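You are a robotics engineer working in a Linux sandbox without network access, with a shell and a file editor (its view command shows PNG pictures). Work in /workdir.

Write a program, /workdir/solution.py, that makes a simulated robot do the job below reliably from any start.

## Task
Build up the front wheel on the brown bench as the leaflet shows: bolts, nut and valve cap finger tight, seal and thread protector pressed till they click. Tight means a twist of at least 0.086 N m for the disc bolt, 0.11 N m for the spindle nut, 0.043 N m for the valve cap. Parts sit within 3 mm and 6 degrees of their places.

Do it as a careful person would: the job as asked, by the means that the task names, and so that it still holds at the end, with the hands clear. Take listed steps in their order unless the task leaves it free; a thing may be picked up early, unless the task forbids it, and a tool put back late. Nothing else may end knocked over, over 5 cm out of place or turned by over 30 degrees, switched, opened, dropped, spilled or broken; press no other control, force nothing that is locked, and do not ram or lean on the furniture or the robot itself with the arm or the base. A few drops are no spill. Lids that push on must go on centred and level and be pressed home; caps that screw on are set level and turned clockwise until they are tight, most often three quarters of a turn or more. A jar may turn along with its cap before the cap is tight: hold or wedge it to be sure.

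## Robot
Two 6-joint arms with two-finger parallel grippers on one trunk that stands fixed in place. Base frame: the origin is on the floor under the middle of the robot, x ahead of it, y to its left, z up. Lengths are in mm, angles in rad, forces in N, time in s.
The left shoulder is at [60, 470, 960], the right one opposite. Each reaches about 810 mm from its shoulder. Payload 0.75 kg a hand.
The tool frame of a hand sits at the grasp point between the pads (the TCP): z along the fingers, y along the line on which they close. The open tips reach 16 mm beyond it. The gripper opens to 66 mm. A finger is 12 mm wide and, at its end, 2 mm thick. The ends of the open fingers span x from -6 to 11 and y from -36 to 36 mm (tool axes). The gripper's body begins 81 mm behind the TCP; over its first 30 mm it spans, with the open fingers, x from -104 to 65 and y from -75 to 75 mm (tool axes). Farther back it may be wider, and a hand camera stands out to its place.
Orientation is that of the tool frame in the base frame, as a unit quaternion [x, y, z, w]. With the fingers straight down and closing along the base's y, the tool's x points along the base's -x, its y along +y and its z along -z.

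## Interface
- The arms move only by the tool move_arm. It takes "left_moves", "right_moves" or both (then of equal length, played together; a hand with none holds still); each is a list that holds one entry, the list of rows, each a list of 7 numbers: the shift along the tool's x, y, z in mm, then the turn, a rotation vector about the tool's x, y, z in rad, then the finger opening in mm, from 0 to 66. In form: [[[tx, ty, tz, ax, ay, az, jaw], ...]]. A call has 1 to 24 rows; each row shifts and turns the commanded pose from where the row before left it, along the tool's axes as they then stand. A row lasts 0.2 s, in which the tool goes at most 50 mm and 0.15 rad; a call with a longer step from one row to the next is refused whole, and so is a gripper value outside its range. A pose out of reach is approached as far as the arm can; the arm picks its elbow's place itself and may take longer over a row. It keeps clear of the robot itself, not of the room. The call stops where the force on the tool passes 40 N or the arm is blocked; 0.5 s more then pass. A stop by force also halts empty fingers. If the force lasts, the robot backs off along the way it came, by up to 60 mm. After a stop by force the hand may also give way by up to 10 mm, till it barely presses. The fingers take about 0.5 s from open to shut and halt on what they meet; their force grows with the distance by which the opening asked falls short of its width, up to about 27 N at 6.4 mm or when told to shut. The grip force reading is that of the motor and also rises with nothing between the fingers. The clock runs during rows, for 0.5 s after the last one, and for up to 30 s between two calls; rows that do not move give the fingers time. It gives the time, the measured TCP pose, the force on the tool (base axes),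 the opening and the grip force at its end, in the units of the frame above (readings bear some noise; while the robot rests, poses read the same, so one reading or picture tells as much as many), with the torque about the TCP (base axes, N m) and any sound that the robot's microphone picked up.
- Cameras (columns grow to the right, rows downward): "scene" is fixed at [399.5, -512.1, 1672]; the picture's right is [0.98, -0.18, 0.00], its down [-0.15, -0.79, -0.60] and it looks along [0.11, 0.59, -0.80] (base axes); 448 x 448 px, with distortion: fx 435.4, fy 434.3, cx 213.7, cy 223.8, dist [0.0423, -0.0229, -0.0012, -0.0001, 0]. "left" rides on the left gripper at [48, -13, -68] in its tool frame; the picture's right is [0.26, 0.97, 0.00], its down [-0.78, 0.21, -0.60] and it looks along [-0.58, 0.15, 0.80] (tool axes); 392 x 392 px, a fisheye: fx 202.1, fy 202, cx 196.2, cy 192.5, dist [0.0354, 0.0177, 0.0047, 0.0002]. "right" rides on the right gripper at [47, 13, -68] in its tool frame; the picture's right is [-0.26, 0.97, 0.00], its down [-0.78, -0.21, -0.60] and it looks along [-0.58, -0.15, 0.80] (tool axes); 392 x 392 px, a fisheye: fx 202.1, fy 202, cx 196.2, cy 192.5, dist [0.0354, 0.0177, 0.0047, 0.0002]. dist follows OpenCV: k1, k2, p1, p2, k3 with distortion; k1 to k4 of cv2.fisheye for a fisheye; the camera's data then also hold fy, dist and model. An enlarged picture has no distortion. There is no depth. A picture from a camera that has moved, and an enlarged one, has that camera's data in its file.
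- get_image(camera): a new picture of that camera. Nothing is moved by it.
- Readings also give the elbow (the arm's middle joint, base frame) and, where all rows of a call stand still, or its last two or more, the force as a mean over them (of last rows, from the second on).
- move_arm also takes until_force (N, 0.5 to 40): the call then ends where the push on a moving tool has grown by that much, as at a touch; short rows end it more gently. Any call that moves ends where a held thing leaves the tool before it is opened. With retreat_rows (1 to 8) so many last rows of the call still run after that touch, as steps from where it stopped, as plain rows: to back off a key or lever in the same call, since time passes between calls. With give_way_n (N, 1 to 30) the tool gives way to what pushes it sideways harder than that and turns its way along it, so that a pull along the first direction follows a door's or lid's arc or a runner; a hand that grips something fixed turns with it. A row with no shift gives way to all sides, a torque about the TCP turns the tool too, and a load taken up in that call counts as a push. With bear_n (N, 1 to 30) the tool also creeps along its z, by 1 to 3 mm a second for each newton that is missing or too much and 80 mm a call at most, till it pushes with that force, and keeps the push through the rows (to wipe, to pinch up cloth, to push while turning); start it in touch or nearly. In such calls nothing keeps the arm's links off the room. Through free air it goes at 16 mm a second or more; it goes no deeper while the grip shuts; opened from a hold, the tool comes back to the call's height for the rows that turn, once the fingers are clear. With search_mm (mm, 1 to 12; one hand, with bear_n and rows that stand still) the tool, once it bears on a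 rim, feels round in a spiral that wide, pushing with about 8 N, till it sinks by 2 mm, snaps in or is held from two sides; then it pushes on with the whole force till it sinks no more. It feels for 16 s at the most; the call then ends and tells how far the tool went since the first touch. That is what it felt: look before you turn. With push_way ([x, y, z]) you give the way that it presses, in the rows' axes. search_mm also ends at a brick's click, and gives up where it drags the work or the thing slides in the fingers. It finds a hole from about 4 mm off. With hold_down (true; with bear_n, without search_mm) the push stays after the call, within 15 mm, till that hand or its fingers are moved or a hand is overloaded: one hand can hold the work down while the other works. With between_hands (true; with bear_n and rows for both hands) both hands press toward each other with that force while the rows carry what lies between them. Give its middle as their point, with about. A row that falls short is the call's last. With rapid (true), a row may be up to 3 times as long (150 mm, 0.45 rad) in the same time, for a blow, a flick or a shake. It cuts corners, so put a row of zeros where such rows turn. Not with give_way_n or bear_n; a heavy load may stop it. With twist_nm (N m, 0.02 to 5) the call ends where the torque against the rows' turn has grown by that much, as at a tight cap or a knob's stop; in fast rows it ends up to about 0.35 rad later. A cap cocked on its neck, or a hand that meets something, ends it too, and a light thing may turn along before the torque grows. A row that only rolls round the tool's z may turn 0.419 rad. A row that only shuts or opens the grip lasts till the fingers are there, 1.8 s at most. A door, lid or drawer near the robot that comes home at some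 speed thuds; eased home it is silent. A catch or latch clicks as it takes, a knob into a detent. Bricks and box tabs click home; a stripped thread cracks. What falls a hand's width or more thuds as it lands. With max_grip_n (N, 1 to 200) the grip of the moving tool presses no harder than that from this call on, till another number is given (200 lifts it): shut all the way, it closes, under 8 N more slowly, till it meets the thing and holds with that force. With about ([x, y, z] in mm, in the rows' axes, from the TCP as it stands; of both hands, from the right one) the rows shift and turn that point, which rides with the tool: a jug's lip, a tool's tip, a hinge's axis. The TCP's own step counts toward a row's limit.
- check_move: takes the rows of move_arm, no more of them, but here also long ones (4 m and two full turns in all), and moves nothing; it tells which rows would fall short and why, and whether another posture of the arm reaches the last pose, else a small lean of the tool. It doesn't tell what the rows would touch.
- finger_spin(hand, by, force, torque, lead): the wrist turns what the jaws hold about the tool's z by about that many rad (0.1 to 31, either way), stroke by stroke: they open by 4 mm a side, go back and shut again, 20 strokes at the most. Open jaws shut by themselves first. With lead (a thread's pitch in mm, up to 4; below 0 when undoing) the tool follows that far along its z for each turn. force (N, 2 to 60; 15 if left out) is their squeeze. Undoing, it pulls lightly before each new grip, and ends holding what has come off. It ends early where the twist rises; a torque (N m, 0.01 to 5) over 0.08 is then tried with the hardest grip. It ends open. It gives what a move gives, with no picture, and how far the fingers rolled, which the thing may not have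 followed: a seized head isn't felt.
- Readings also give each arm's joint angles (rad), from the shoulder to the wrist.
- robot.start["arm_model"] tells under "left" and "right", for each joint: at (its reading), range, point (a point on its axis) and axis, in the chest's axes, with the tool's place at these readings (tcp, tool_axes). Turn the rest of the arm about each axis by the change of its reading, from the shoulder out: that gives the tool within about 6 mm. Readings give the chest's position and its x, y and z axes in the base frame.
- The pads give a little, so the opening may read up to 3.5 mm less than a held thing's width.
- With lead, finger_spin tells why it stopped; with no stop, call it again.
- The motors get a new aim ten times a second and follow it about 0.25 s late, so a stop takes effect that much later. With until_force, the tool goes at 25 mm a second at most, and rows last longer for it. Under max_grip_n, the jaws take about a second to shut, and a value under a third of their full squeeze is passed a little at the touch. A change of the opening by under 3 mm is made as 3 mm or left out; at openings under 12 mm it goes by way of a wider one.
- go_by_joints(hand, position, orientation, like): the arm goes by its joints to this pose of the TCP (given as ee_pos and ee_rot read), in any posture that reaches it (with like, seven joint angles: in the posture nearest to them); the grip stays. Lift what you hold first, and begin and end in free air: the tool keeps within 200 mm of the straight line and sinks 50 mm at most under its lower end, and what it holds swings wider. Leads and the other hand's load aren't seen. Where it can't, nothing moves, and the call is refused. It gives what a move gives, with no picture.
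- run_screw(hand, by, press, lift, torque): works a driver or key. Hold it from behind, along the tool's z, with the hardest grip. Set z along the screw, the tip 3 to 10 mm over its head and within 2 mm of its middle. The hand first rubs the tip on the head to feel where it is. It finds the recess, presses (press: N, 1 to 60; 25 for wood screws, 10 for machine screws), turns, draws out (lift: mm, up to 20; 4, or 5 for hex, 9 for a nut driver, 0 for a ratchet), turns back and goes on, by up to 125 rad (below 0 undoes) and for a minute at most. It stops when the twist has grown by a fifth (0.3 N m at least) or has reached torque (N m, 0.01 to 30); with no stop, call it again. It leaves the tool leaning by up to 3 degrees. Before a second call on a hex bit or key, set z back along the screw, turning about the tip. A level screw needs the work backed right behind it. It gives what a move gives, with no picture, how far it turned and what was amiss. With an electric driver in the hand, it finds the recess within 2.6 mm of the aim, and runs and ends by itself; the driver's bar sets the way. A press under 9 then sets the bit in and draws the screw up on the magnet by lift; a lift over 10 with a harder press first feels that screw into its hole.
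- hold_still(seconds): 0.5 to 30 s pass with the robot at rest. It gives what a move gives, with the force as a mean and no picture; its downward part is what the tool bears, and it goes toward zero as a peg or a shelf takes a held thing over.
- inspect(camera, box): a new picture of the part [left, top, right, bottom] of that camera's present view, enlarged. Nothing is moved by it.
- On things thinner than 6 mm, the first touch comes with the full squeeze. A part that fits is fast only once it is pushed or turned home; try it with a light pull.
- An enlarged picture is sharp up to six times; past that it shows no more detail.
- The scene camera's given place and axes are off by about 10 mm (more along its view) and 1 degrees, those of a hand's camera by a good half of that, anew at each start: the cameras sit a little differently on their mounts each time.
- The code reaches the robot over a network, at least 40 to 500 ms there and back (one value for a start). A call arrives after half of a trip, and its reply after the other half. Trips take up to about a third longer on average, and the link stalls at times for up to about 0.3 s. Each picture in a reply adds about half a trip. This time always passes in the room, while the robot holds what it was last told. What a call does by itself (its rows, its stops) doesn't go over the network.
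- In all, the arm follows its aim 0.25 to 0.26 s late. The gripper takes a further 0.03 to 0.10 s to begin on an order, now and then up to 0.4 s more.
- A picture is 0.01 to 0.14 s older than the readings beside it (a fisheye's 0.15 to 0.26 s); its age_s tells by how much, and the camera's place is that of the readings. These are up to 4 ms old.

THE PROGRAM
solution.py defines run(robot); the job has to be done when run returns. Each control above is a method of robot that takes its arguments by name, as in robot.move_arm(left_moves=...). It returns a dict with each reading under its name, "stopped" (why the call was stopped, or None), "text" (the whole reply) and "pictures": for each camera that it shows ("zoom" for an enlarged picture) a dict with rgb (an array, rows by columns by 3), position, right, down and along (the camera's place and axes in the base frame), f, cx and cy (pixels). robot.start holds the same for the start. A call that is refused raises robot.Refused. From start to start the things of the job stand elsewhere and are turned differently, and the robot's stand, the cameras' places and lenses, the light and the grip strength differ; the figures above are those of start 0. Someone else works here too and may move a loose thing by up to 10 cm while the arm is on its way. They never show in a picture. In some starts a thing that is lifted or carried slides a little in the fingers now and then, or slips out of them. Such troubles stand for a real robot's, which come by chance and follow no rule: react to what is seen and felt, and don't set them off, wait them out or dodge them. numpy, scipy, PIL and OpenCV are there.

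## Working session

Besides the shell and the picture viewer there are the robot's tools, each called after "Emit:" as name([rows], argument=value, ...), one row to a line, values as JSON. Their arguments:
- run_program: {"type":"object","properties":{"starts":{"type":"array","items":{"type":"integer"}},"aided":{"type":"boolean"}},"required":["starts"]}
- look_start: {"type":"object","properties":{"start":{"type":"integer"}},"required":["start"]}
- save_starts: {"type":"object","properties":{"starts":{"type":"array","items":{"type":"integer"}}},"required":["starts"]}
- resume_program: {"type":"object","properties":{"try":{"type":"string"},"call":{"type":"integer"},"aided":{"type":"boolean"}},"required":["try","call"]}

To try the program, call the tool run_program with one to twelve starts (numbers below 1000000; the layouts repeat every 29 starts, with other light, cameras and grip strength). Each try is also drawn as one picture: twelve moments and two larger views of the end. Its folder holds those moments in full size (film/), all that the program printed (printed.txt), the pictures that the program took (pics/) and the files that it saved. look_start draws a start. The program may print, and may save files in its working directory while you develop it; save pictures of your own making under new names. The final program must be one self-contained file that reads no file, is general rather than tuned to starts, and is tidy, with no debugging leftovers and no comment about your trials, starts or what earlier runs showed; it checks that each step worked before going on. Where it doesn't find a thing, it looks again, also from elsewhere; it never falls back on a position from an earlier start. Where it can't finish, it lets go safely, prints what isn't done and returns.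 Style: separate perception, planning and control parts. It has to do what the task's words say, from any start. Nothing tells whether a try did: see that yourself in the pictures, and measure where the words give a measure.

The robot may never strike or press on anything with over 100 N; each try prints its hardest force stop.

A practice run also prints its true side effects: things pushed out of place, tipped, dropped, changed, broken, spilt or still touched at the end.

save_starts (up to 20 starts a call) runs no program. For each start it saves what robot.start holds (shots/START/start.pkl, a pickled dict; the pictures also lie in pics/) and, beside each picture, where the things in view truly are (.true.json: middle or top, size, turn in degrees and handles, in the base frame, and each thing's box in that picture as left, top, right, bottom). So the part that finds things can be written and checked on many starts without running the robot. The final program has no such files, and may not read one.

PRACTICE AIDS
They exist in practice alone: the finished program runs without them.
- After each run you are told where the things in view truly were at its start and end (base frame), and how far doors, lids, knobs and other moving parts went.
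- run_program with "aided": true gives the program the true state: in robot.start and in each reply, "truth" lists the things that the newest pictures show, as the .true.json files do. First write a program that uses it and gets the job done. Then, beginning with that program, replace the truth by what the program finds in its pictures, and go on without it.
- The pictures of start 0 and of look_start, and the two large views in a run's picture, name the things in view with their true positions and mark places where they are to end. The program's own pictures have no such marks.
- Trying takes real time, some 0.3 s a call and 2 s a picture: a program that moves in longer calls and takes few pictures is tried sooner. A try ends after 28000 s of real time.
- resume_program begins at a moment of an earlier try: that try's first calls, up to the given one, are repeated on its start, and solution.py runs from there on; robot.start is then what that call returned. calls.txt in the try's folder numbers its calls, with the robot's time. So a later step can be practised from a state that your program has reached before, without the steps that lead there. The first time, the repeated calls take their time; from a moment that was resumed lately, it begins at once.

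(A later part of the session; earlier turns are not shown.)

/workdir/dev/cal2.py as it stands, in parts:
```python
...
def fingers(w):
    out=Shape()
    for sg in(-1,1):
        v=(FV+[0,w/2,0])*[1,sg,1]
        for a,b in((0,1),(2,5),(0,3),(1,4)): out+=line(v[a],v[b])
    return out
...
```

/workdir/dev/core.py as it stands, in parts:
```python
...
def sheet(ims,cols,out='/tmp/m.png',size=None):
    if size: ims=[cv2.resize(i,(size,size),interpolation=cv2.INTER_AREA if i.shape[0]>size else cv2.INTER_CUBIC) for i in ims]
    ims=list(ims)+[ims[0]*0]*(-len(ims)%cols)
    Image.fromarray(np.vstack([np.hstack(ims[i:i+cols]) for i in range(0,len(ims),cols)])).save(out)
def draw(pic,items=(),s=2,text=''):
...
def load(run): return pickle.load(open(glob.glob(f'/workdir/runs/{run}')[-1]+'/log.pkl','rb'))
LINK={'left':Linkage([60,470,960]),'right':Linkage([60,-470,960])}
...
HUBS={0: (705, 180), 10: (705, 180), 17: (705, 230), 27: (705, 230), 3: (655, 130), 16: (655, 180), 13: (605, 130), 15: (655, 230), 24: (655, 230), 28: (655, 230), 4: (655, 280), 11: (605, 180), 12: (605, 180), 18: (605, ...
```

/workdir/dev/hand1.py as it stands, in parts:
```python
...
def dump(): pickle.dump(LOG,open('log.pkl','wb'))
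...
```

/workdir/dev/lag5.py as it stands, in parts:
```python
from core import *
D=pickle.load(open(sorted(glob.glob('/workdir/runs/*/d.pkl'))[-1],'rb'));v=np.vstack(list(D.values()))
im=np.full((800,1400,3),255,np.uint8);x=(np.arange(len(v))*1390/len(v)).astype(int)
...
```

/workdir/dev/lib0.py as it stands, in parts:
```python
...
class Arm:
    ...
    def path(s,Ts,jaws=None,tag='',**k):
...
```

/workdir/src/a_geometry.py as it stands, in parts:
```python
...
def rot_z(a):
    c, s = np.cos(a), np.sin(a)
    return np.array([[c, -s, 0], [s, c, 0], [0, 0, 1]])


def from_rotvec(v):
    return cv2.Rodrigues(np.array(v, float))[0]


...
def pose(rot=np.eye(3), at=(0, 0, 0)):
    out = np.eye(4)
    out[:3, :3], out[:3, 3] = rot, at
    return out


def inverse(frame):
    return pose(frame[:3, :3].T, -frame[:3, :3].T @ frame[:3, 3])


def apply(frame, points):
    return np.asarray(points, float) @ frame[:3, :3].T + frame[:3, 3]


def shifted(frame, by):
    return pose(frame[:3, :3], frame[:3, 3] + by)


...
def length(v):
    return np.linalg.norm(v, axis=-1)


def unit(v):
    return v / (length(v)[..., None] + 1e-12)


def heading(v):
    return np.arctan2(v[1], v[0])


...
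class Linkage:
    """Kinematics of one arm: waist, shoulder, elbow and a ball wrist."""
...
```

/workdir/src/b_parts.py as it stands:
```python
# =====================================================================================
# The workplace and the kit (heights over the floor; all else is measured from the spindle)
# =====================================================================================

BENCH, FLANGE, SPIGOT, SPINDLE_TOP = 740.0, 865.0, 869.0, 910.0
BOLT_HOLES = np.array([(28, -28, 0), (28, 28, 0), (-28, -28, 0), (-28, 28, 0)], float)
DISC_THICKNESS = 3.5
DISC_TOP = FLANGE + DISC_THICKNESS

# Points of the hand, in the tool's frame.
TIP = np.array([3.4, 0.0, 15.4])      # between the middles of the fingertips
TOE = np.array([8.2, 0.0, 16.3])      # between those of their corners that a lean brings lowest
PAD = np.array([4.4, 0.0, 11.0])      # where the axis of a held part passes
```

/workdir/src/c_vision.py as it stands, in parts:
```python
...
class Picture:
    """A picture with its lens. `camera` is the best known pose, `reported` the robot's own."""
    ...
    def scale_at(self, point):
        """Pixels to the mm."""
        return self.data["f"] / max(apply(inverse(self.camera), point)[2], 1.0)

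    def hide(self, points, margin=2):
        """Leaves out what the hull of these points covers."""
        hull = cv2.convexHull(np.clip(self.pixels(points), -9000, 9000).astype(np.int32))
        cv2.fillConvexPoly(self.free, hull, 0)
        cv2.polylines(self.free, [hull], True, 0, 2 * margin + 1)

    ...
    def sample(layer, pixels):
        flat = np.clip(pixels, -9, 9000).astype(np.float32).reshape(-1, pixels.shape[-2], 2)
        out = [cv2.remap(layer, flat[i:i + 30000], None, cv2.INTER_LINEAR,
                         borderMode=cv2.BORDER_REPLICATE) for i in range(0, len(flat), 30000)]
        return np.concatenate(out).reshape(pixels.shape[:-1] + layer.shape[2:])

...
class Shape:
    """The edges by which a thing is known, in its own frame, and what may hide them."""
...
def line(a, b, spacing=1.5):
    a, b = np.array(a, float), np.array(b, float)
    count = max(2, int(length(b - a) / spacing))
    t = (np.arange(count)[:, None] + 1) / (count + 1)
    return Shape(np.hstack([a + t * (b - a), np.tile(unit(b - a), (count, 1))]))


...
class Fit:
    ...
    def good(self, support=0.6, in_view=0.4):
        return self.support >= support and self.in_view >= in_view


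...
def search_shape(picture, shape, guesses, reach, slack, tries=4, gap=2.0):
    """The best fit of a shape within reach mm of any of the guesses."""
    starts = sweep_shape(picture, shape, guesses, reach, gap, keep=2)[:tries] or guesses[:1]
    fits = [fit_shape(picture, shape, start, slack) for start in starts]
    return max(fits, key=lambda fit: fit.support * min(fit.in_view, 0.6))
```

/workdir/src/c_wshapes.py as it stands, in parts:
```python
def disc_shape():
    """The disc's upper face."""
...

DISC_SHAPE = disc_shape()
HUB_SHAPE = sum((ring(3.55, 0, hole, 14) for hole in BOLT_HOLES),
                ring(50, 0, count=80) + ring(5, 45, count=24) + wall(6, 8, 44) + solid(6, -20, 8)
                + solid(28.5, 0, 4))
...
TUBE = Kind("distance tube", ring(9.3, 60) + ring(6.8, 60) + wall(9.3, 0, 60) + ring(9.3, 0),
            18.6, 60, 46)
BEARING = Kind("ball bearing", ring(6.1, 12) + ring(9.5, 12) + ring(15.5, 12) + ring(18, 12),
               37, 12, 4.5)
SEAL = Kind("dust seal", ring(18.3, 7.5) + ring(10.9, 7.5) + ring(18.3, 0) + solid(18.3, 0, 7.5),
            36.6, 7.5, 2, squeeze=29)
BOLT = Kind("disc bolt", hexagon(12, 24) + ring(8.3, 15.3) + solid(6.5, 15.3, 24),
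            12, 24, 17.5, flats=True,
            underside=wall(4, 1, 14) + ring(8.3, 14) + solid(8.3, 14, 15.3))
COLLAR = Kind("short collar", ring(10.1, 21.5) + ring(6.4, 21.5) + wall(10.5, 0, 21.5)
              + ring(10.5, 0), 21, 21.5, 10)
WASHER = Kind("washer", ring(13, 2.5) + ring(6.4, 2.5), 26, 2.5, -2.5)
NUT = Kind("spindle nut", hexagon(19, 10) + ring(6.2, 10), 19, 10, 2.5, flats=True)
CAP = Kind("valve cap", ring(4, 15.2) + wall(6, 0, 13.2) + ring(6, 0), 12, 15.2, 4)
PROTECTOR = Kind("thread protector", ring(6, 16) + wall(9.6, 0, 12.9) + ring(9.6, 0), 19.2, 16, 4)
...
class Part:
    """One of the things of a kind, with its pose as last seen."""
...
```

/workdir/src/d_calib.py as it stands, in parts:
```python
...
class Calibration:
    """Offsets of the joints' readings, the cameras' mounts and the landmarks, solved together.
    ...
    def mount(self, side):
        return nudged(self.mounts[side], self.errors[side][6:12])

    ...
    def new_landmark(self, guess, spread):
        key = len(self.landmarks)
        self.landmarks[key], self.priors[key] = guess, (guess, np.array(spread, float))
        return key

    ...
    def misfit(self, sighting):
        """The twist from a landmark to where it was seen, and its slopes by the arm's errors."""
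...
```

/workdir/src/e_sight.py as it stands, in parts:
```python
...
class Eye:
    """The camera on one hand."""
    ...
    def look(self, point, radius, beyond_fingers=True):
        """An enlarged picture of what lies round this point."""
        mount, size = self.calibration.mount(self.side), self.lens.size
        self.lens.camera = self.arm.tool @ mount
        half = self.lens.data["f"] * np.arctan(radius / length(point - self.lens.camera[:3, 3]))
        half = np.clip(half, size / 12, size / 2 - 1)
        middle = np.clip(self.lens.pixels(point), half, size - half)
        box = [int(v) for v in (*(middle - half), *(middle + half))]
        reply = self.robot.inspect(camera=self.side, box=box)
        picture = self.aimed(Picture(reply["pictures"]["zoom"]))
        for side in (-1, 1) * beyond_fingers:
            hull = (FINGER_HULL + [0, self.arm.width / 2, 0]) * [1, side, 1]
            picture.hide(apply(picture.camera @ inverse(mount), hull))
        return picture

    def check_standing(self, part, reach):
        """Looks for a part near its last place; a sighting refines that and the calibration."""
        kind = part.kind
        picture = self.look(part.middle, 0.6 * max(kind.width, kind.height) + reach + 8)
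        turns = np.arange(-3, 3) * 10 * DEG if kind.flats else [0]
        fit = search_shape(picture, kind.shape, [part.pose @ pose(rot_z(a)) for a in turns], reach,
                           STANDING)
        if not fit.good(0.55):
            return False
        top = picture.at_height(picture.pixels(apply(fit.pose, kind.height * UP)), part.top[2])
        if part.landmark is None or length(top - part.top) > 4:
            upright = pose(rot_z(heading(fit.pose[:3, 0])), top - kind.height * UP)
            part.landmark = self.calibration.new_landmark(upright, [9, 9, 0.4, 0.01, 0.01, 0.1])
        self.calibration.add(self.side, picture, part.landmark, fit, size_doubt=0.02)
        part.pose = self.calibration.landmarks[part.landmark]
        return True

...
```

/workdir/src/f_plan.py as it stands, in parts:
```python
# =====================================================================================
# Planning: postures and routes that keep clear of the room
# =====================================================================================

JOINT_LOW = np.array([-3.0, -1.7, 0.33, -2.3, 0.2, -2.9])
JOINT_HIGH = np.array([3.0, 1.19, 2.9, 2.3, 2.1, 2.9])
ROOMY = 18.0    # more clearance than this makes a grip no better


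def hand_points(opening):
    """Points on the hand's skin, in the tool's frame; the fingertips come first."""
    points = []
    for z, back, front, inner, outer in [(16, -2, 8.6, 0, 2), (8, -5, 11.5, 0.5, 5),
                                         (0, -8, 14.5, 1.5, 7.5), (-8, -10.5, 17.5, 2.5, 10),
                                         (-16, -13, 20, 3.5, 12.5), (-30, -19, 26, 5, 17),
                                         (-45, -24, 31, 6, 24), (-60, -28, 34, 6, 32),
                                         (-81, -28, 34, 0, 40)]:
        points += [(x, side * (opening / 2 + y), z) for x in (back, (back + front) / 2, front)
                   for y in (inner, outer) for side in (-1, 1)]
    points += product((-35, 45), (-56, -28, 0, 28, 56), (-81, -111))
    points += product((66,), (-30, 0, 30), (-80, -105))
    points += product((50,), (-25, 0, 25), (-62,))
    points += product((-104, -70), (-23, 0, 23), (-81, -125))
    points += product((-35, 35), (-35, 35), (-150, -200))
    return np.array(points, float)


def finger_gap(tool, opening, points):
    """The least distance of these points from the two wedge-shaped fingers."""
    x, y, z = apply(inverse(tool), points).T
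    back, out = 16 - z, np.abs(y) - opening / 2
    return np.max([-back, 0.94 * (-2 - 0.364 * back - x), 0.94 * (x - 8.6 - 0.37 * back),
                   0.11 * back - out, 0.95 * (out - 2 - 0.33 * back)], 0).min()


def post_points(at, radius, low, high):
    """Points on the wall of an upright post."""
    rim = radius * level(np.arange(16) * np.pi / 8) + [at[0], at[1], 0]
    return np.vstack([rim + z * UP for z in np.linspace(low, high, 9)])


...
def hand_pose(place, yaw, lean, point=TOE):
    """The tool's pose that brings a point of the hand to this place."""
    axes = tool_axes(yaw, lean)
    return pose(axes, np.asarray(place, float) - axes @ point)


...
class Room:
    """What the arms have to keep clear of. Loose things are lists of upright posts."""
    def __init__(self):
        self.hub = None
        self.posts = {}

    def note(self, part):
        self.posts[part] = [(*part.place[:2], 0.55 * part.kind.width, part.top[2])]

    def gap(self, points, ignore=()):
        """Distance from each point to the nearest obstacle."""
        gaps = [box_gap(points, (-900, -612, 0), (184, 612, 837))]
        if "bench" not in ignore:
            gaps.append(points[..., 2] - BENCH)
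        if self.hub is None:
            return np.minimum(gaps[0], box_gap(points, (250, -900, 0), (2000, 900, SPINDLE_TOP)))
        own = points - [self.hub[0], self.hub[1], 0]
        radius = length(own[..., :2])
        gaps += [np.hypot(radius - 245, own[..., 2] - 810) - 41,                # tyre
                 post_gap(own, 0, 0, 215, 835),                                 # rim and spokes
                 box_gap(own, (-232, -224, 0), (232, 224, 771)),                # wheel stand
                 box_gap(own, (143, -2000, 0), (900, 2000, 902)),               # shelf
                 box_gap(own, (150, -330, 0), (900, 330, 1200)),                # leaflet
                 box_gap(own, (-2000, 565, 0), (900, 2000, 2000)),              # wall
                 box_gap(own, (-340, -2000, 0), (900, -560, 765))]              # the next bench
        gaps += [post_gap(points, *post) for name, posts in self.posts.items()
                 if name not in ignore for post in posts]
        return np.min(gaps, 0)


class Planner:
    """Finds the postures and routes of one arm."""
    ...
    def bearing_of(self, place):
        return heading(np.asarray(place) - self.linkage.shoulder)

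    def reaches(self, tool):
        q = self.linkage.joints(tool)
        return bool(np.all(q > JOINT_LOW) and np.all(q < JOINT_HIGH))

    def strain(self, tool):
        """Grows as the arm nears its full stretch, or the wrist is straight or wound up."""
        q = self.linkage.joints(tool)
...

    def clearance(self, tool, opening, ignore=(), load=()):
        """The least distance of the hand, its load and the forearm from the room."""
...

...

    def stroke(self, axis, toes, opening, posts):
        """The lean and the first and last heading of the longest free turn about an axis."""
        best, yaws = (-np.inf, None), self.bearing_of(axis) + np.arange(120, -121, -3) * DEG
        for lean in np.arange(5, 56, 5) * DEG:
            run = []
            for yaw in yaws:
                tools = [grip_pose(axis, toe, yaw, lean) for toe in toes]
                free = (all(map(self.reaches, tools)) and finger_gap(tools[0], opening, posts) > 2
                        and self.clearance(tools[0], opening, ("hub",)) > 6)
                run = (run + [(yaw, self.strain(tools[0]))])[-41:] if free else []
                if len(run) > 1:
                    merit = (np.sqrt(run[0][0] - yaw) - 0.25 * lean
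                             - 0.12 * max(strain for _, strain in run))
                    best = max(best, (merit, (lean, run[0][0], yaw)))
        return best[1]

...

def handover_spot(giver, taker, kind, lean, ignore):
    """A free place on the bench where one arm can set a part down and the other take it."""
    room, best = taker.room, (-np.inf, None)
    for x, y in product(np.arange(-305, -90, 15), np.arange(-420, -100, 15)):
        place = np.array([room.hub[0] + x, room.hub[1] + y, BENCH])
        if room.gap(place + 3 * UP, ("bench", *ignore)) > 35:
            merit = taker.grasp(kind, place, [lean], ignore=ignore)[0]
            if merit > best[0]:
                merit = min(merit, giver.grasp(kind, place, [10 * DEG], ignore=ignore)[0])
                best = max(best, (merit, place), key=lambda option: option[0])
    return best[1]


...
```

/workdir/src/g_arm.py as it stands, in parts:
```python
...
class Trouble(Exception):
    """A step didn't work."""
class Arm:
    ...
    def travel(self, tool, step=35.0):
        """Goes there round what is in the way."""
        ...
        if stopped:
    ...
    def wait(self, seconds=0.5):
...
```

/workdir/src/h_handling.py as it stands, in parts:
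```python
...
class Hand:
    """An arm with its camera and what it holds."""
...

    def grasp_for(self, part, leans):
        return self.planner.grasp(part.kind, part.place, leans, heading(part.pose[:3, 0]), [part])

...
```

```bash
cd /workdir; python3 - <<'E'
import re
def sub(f,a,b,n=1):
    s=open(f).read(); assert a in s,(f,a); open(f,'w').write(s.replace(a,b,n))
sub('src/b_parts.py','''PAD = np.array([4.4, 0.0, 11.0])      # where the axis of a held part passes
''','''PAD = np.array([4.4, 0.0, 11.0])      # where the axis of a held part passes
SHOULDERS = {"left": (60, 470, 960), "right": (60, -470, 960)}
CAMERA_MOUNTS = {"left": pose(from_rotvec([-0.5434, -0.4183, 1.2642]), [48.3, -12.4, -70.2]),
                 "right": pose(from_rotvec([-0.4478, -0.5824, 1.7592]), [48.0, 12.6, -67.5])}
''')
sub('src/c_wshapes.py','''DISC_SHAPE = disc_shape()
''','''def fingers_shape(opening):
    """The edges that meet at the fingertips, in the tool's frame."""
    corners = np.array([[8.58, -0.14, 15.27], [-1.77, -0.16, 15.52], [8.11, 1.47, 16.36],
                        [19.84, 0.81, -15], [-12.84, 2.91, -15], [13.29, 13.29, -10]])
    corners[:, 1] += opening / 2
    return sum((line(*corners[ends] * [1, side, 1]) for side in (-1, 1)
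                for ends in ([0, 1], [2, 5], [0, 3], [1, 4])), Shape())


DISC_SHAPE = disc_shape()
''')
s=open('src/c_vision.py').read().rstrip()+'''


def spot_rings(picture, middle, reach, radii, grain=0.5, count=6):
    """Places on the level of middle round which edges run at these radii, with their scores."""
    def square(half):
        steps = np.arange(-int(half / grain), int(half / grain) + 1) * grain
        return steps + 1j * steps[:, None]

    grid, spokes = square(reach + max(radii)), square(max(radii) + 3 * grain)
    places = middle + np.stack([grid.real, grid.imag, 0 * grid.real], -1)
    pixels = picture.pixels(places)
    along_y, along_x = np.gradient(picture.sample(picture.tone, pixels), axis=(0, 1))
    edges = ((along_x + 1j * along_y) ** 2).mean(-1)
    edges *= picture.sample(picture.free, pixels) / (np.abs(edges) + 9)
    band = sum(np.exp(-0.5 * ((np.abs(spokes) - r) / grain) ** 2) / r for r in radii)
    kernel = band / band.sum() * np.exp(2j * np.angle(spokes))
    score = cv2.filter2D(edges.real, -1, kernel.real) + cv2.filter2D(edges.imag, -1, kernel.imag)
    peaks = (score == cv2.dilate(score, np.ones((15, 15)))) & (np.abs(grid) < reach)
    order = np.argsort(-score[peaks])[:count]
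    return list(zip(places[peaks][order], score[peaks][order]))


'''
open('src/c_vision.py','w').write(s)
sub('src/e_sight.py','''    def check_standing(''','''    def check_fingers(self):
        """Learns from the open fingers how the camera sits on its mount."""
        picture = self.look(self.arm.tool[:3, 3], 57, beyond_fingers=False)
        picture.camera = self.calibration.mount(self.side)
        guesses = [pose(at=depth * unit(TIP - picture.camera[:3, 3])) for depth in range(-20, 21, 2)]
        fit = search_shape(picture, fingers_shape(self.arm.OPEN), guesses, 16,
                           [8, 8, 8, 0.012, 0.012, 0.012])
        if fit.good(0.5):
            self.calibration.add(self.side, picture, None, fit)
        return fit.good(0.5)

    def find_hub(self, middle, reach):
        """The fit of the bare hub somewhere round this place, or None."""
        picture = self.look(middle, reach + 50)
        spots = [spot for scale in (0.94, 1, 1.06) for spot in
                 spot_rings(picture, middle, reach, scale * np.array([50, 28.5, 19]), 1.2, 2)]
        for place, _ in sorted(spots, key=lambda spot: -spot[1])[:4]:
            guesses = [pose(rot_z(turn * DEG), place) for turn in range(-42, 45, 6)]
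            fit = self.check_hub(HUB_SHAPE, guesses, 6, depths=(-14, 0, 14))
            if fit is not None:
                return fit
        return None

    def check_hub(self, shape, guesses, reach, depths=(0,)):
        picture = self.look(guesses[0][:3, 3] + 10 * UP, 58 + reach)
        sight = unit(guesses[0][:3, 3] - picture.camera[:3, 3])
        guesses = [shifted(guess, depth * sight) for guess, depth in product(guesses, depths)]
        fit = search_shape(picture, shape, guesses, reach, [10, 10, 10, 0.05, 0.05, 0.05])
        return fit if fit.good() else None

    def check_standing(''')
sub('src/f_plan.py','''        self.hub = None
        self.posts = {}
''','''        self.wheel = None
        self.posts = {}

    @property
    def hub(self):
        return self.wheel[:3, 3]
''')
sub('src/f_plan.py','if self.hub is None:','if self.wheel is None:')
sub('src/f_plan.py','''    def stroke(self''','''    def views(self, place, distance=200):
        """Merits and poses, the best first, of slanting looks at a place along the fingers."""
        views, yaws = [], self.bearing_of(place) + np.arange(-80, 81, 20) * DEG
        for yaw, lean in product(yaws, np.array([10, 25, 40, 55]) * DEG):
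            tool = hand_pose(place, yaw, lean, np.array([35, 0, distance - 70]))
            if self.reaches(tool) and self.clearance(tool, 66) > 25:
                sight = np.linspace(place, apply(tool, [48, 0, -70]), 9)[2:]
                gap = self.room.gap(sight, ("bench", *self.room.posts)).min()
                views.append((min(gap, 60) / 20 - self.strain(tool) - 3 * abs(lean - 25 * DEG), tool))
        return sorted(views, key=lambda view: -view[0])

    def varied_views(self, place, mount, count):
        """Poses, as unlike as can be, in which the camera sees the place past the fingers."""
        bearing, tools = self.bearing_of(place), []
        nearest = min(length((place - self.linkage.shoulder)[:2]) - 30, 640)
        for back, side, height, yaw, lean in product((0, 70, 140), (-110, 0, 110), (955, 1030),
                                                     (-70, -35, 0, 35, 70), (0, 22, 44)):
            tip = self.linkage.shoulder * [1, 1, 0] + rot_z(bearing) @ [nearest - back, side, height]
            tool = hand_pose(tip, bearing + yaw * DEG, lean * DEG)
            right, down, ahead = unit(apply(inverse(tool @ mount), place))
            if (ahead > 0.78 and down < -0.25 and self.reaches(tool) and self.strain(tool) < 1.8
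                    and self.clearance(tool, 66) > 40):
                tools.append(tool)
        joints, chosen = np.array([self.linkage.joints(tool) for tool in tools]), []
        novelty = 1 / (1 + length(joints - joints.mean(0)))
        for _ in range(count):
            chosen.append(novelty.argmax())
            novelty = length((joints[:, None] - joints[chosen]) * [4, 2, 2, 1, 2, 1]).min(1)
        return [tools[i] for i in chosen]

    def stroke(self''')
sub('src/f_plan.py','''def handover_spot(''','''def bench_cells(hub):
    """Middles of the patches into which the bench top round the wheel is parted."""
    rows = np.arange(-280, 120, 95)
    return [np.array([hub[0] + x, hub[1] + y, BENCH]) for i, x in enumerate(rows)
            for y in np.arange(-465, 500, 95)[::(-1) ** i] if np.hypot(x, y) > 270]


def handover_spot(''')
open('src/i_shop.py','w').write('''# =====================================================================================
# Control: getting to know the workplace, and fetching parts in it
# =====================================================================================

class Workshop:
    """The two hands, the wheel and the parts."""

    def __init__(self, robot):
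        self.room = Room()
        linkages = {side: Linkage(shoulder) for side, shoulder in SHOULDERS.items()}
        self.calibration = Calibration(linkages, CAMERA_MOUNTS)
        arms = [Arm(robot, side, self.calibration, Planner(linkage, self.room))
                for side, linkage in linkages.items()]
        self.left, self.right = self.hands = [Hand(arm, Eye(robot, arm)) for arm in arms]
        self.parts, self.disc, self.landmark = [], None, None

    def get_bearings(self):
        for hand in (self.right, self.left):
            hand.park()
        self.find_wheel()
        for hand, count in ((self.left, 10), (self.right, 7)):
            self.calibrate(hand, count)
            hand.park()

    def find_wheel(self):
        hand = self.left
        for x, y, distance in ((620, 230, 330), (600, 230, 260), (560, 60, 300), (620, 400, 300)):
            middle = np.array([x, y, FLANGE])
            hand.arm.travel(hand.planner.views(middle, distance)[0][1])
            hand.eye.check_fingers()
            fit = hand.eye.find_hub(middle, 150)
            if fit is not None:
                guess = pose(rot_z(heading(fit.pose[:3, 0])), [*fit.pose[:2, 3], FLANGE])
                self.landmark = self.calibration.new_landmark(guess, [30, 30, 0.3, 1e-3, 1e-3, 0.1])
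                self.note_wheel()
                return
        raise Trouble("the wheel's hub isn't to be seen")

    def note_wheel(self):
        self.room.wheel = self.calibration.landmarks[self.landmark]
        x, y, _ = self.room.hub
        self.room.posts["hub"] = [(x, y, 50, SPIGOT), (x, y, 6, SPINDLE_TOP)]

    def calibrate(self, hand, count):
        """Looks at the hub from many postures, which brings out the errors of the readings."""
        seen, side = 0, hand.arm.side
        for tool in hand.planner.varied_views(self.room.hub, CAMERA_MOUNTS[side], 2 * count):
            hand.arm.travel(tool)
            if seen < 2:
                hand.eye.check_fingers()
            picture_fit = hand.eye.check_hub(HUB_SHAPE, [self.room.wheel], 40 if seen < 3 else 12,
                                             (-14, 0, 14) if seen < 3 else (0,))
            if picture_fit is not None:
                self.calibration.add(side, hand.eye.picture, self.landmark, picture_fit, 0.002)
                self.note_wheel()
                seen += 1
            if seen == count:
                return
        raise Trouble(f"the {side} camera can't make out the hub")


''')
sub('src/e_sight.py','''            picture.hide(apply(picture.camera @ inverse(mount), hull))
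''','''            picture.hide(apply(picture.camera @ inverse(mount), hull))
        self.picture = picture
''')
sub('src/h_handling.py','''    def grasp_for(''','''    def park(self):
        """Stands out of the other arm's way."""
        self.arm.travel(hand_pose(self.planner.linkage.shoulder + [280, 0, 20], 0, 10 * DEG))

    def grasp_for(''')
E
cat > dev/rig.py <<'E'
"""dev harness: logs calls, pictures and fits; checkpoints"""
from core import *
import core, io, traceback
LOG=[];KINDS={'tube':TUBE,'bearing':BEARING,'seal':SEAL,'bolt':BOLT,'collar':COLLAR,'washer':WASHER,'nut':NUT,'cap':CAP,'protector':PROTECTOR}
def start_no(): return int(''.join(ch for ch in os.getcwd().split('start')[-1].split('_')[0] if ch.isdigit()))
def where():
    f=sys._getframe(2);n=[]
    while f and f.f_code.co_name!='run': n.append(f.f_code.co_name);f=f.f_back
    return '/'.join(x for x in n[::-1] if x not in('send','command','follow','approach','<lambda>','call','logged'))
class Proxy:
    def __init__(s,robot,n=0): s._r,s.n,s.start,s.Refused,s.t=robot,n,robot.start,robot.Refused,robot.start.get('time_s',0);Proxy.me=s
    def __getattr__(s,name):
        def call(**k):
            s.n+=1;w=where()
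            try: r=getattr(s._r,name)(**k)
            except s.Refused as e: LOG.append(dict(kind='refused',n=s.n,t=s.t,where=w,text=str(e)));say('refused',w[-40:],str(e)[:90]);raise
            s.t=r.get('time_s',s.t);s.truth=r.get('truth');s.reply=r
            if name in('inspect','get_image'):
                d=list(r['pictures'].values())[0];LOG.append(dict(kind='pic',n=s.n,t=s.t,where=w,h=k['camera'],id=id(d['rgb']),p={**d,'rgb':cv2.imencode('.png',d['rgb'])[1]},truth=s.truth,fits=[]))
            else:
                LOG.append(dict(kind='move',n=s.n,t=s.t,where=w,name=name,args=k,r={a:b for a,b in r.items() if a not in('pictures','truth')}))
                if r['stopped'] or r.get('heard'): say('>>',w[-40:],str(r['stopped'])[:80],r.get('heard') or '')
            return r
        return call
def say(*a): print(f'[{Proxy.me.n} {Proxy.me.t:.0f}s]',*a)
core.say=say
def entry(picture): return next((e for e in LOG[::-1] if e.get('id')==id(picture.rgb)),None)
_ss=core.search_shape
def _search(picture,shape,*a,**k):
    f=_ss(picture,shape,*a,**k);e=entry(picture)
    if e: e['fits'].append((shape.edges.astype(np.float32),shape.walls,shape.solids,f.from_camera,f.support,f.in_view))
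    return f
core.search_shape=search_shape=_search
_look=Eye.look
def logged(s,X,*a,**k):
    p=_look(s,X,*a,**k);entry(p).update(camera=p.camera,free=np.packbits(p.free>.5),w=s.arm.width,tool=s.arm.tool,at=np.array(X));return p
Eye.look=logged
_read=Arm.read
def read(s,r):
    if s.side+'_ee_pos' not in r: r=s.robot.hold_still(seconds=.5)
    _read(s,r)
    if LOG and LOG[-1]['kind']=='move' and hasattr(s,'goal'): LOG[-1].update(h=s.side,tool=s.tool,goal=s.goal,q=s.joints,aim=s.linkage.joints(s.aim),lag=s.lag.copy(),push=s.push.copy())
    return r
Arm.read=read
class P(pickle.Pickler):
    def persistent_id(s,o): return 'robot' if isinstance(o,Proxy) else o.name if isinstance(o,Kind) else None
class U(pickle.Unpickler):
    def persistent_load(s,i): return getattr(Proxy,'me',None) if i=='robot' else next(k for k in vars(core).values() if isinstance(k,Kind) and k.name==i)
def checkpoint(shop,name):
    shop.left.arm.wait();P(open(f'state_{Proxy.me.n}.pkl','wb')).dump(shop);say('CHECKPOINT',name)
def state(run,n='*'): return U(open(sorted(glob.glob(f'/workdir/runs/{run}/state_{n}.pkl'),key=os.path.getmtime)[-1],'rb')).load()
def restore(run,n): Proxy.me.n=n;return state(run,n)
def guarded(f):
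    def run(robot):
        t0=time.process_time()
        try: f(Proxy(robot))
        except Exception: say(traceback.format_exc()[-500:])
        pickle.dump(LOG,open('log.pkl','wb'));say('end; cpu',round(time.process_time()-t0))
    return run
def picture_of(e):
    p=Picture({**e['p'],'rgb':cv2.imdecode(e['p']['rgb'],1)})
    if 'camera' in e: p.camera=e['camera'];p.free=np.unpackbits(e['free'])[:p.free.size].reshape(p.free.shape).astype(np.float32)
    return p
def kind_of(name): return next((k for n,k in KINDS.items() if name.endswith(n)),None)
def true_parts(st): return [Part(kind_of(t['name']),pose(rot_z((t['yaw']+90)*DEG),[*t['centre'][:2],{BOLT:746,WASHER:754}.get(kind_of(t['name']),740)])) for n,t in things(st) if kind_of(t['name'])]
def things(st):
    from plan1 import things;return things(st%29)
def tr(name,truth=None): return [(t['centre'],t['yaw'],t['tilt'],t['foot_top_z']) for t in truth or Proxy.me.truth or [] if name in t['name']]
def scene(X,radius):
    sc=Picture(pickle.load(open(f'/workdir/shots/{start_no()%29}/start.pkl','rb'))['pictures']['scene']);X=np.array(X,float)
    hw=max(sc.scale_at(X)*radius,20);uv=np.clip(sc.pixels(X),hw,448-hw);Proxy.me.inspect(camera='scene',box=[int(v) for v in (*(uv-hw),*(uv+hw))])
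def true_room(st):
    room=Room();room.wheel=pose(at=[*HUBS[st%29],865.]);hub=room.hub;parts=true_parts(st)
    for p in parts: room.note(p)
    room.posts['hub']=[(*hub[:2],50,869),(*hub[:2],6,910),(hub[0]-171.4,hub[1]-15,4,877.2)]
    return room,hub,parts
E
cat > dev/show.py <<'E'
# show.py RUN cols size [words in where] [a:b slice] [n1-n2 call range]
from rig import *
import re
run=sys.argv[1] if sys.argv[1]!='last' else os.path.basename(sorted(glob.glob('/workdir/runs/*'))[-1])
A=sys.argv[4:];sl=[t for t in A if ':' in t];rg=[tuple(map(int,t.split('-'))) for t in A if re.fullmatch(r'\d+-\d+',t)];tags=[t for t in A if t[0].isalpha()]
ims=[]
for run in run.split(','):
  L=[e for e in load(run+'*') if e['kind']=='pic' and 'dist' not in e['p'] and (not tags or any(t in e['where']+e['h'] for t in tags)) and (not rg or any(a<=e['n']<=b for a,b in rg))]
  if sl: L=eval('L['+sl[0]+']')
  for e in L:
    p=picture_of(e);F=sorted(e['fits'],key=lambda f:-f[4])[:1]
    im=draw(p,[(Shape(f[0].astype(float),*f[1:3]),p.camera@f[3]) for f in F if not os.environ.get('RAW')],1)
    im=cv2.resize(im,(int(sys.argv[3]),)*2,interpolation=cv2.INTER_AREA);cv2.putText(im,f"{e['n']}{e['h'][0]} {([''] + e['where'].split('/'))[-2].replace('check_','')} "+' '.join('%.2f'%f[4] for f in F),(2,12),0,.4,(255,255,0));ims.append(im)
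sheet(ims,int(sys.argv[2]))
E
cat > solution.py <<'E'
import sys; sys.path.insert(0,'/workdir/dev')
from rig import *
@guarded
def run(robot):
    shop=Workshop(robot);shop.get_bearings();c=shop.calibration
    say(shop.room.hub-[*HUBS[start_no()%29],865],round(heading(shop.room.wheel[:3,0])/DEG,2),np.std([c.misfit(s)[0]/[1,1,1,DEG,DEG,DEG] for s in c.sightings if s.landmark is not None and s.side=='left'],0))
    checkpoint(shop,'cal')
    cells=[(cell,[(h.planner.views(cell)+[(-99,None)])[0] for h in shop.hands]) for cell in bench_cells(shop.room.hub)]
    for i,h in enumerate(shop.hands):
        for cell,v in cells:
            if v[i][0]>v[1-i][0]: h.arm.travel(v[i][1]);h.eye.look(cell+10*UP,90)
        h.park()
E
cd dev; python3 -c "
from rig import *
r=Room();P=Planner(LINK['left'],r)
for x,y,d in ((620, 230, 330), (600, 230, 260), (560, 60, 300), (620, 400, 300)): print(P.views(np.array([x,y,865.]),d)[0][1][:3,3])
for st in (0,3,9,21):
    room,hub,parts=true_room(st);t0=time.time()
    for h in LINK:
        P=Planner(LINK[h],room);V=P.varied_views(hub,CAMERA_MOUNTS[h],20);print(st,h,len({v.tobytes() for v in V}),[int(length(v[:3,3]-hub)) for v in V[:10]],np.ptp([LINK[h].joints(v) for v in V[:8]],axis=0))
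    print([round(max((Planner(LINK[h],room).views(c)+[(-99,)])[0][0] for h in LINK)) for c in bench_cells(hub)],time.time()-t0)
"
```

```text
[ 548.16  260.79 1115.43]
[ 555.61  249.73 1051.99]
[ 509.37  101.52 1088.24]
[ 555.02  408.12 1088.24]
0 left 20 [227, 262, 261, 300, 300, 230, 129, 129, 171, 210] [1.   0.6  0.96 1.52 1.28 3.46]
0 right 13 [352, 471, 334, 471, 395, 458, 334, 352, 335, 410] [0.77 0.59 0.9  1.31 0.49 2.18]
[2, 3, 3, 3, 1, 0, 1, 2, 2, 2, 2, 3, 3, 3, -1, 3, 3, 3, 3, 3, 1, 2, 3, 3, 3, 3, 1, 0, 2, 3, 2, 1, -99, 0, 2, 2] 0.9611902236938477
3 left 20 [215, 244, 244, 196, 285, 196, 118, 118, 260, 218] [0.94 0.87 1.33 1.53 1.27 3.39]
3 right 19 [278, 410, 352, 410, 277, 352, 395, 277, 394, 333] [0.87 0.64 0.97 1.44 0.6  2.48]
[2, 2, 3, 3, 1, 0, 1, 2, 2, 2, 2, 3, 2, 2, -1, 3, 3, 3, 3, 3, 1, 2, 3, 3, 3, 3, 1, 0, 3, 3, 2, 2, -99, 1, 2, 2] 1.054060697555542
9 left 20 [207, 218, 218, 276, 276, 205, 108, 205, 112, 112] [1.22 0.97 1.66 1.59 1.49 3.08]
9 right 8 [441, 456, 380, 518, 379, 395, 456, 506, 395, 395] [0.72 0.53 0.82 1.02 0.47 1.7 ]
[3, 3, 3, 3, 1, 0, 1, 2, 2, 2, 3, 3, 3, 2, -1, 3, 3, 3, 3, 3, 1, 2, 3, 3, 3, 3, 1, 0, 2, 3, 2, 2, -99, 0, 3, 2] 1.0885717868804932
21 left 20 [185, 233, 275, 233, 186, 214, 214, 215, 253, 249] [1.34 0.92 1.74 1.51 1.46 4.02]
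21 right 13 [339, 456, 320, 456, 380, 442, 320, 339, 320, 396] [0.77 0.59 0.9  1.31 0.49 2.18]
[3, 3, 3, 3, 1, 0, 1, 2, 2, 2, 2, 3, 2, 2, -1, 3, 3, 2, 3, 3, 2, 2, 3, 3, 3, 3, 1, 0, 3, 3, 3, 2, 0, 1, 3, 3] 1.8823952674865723
```

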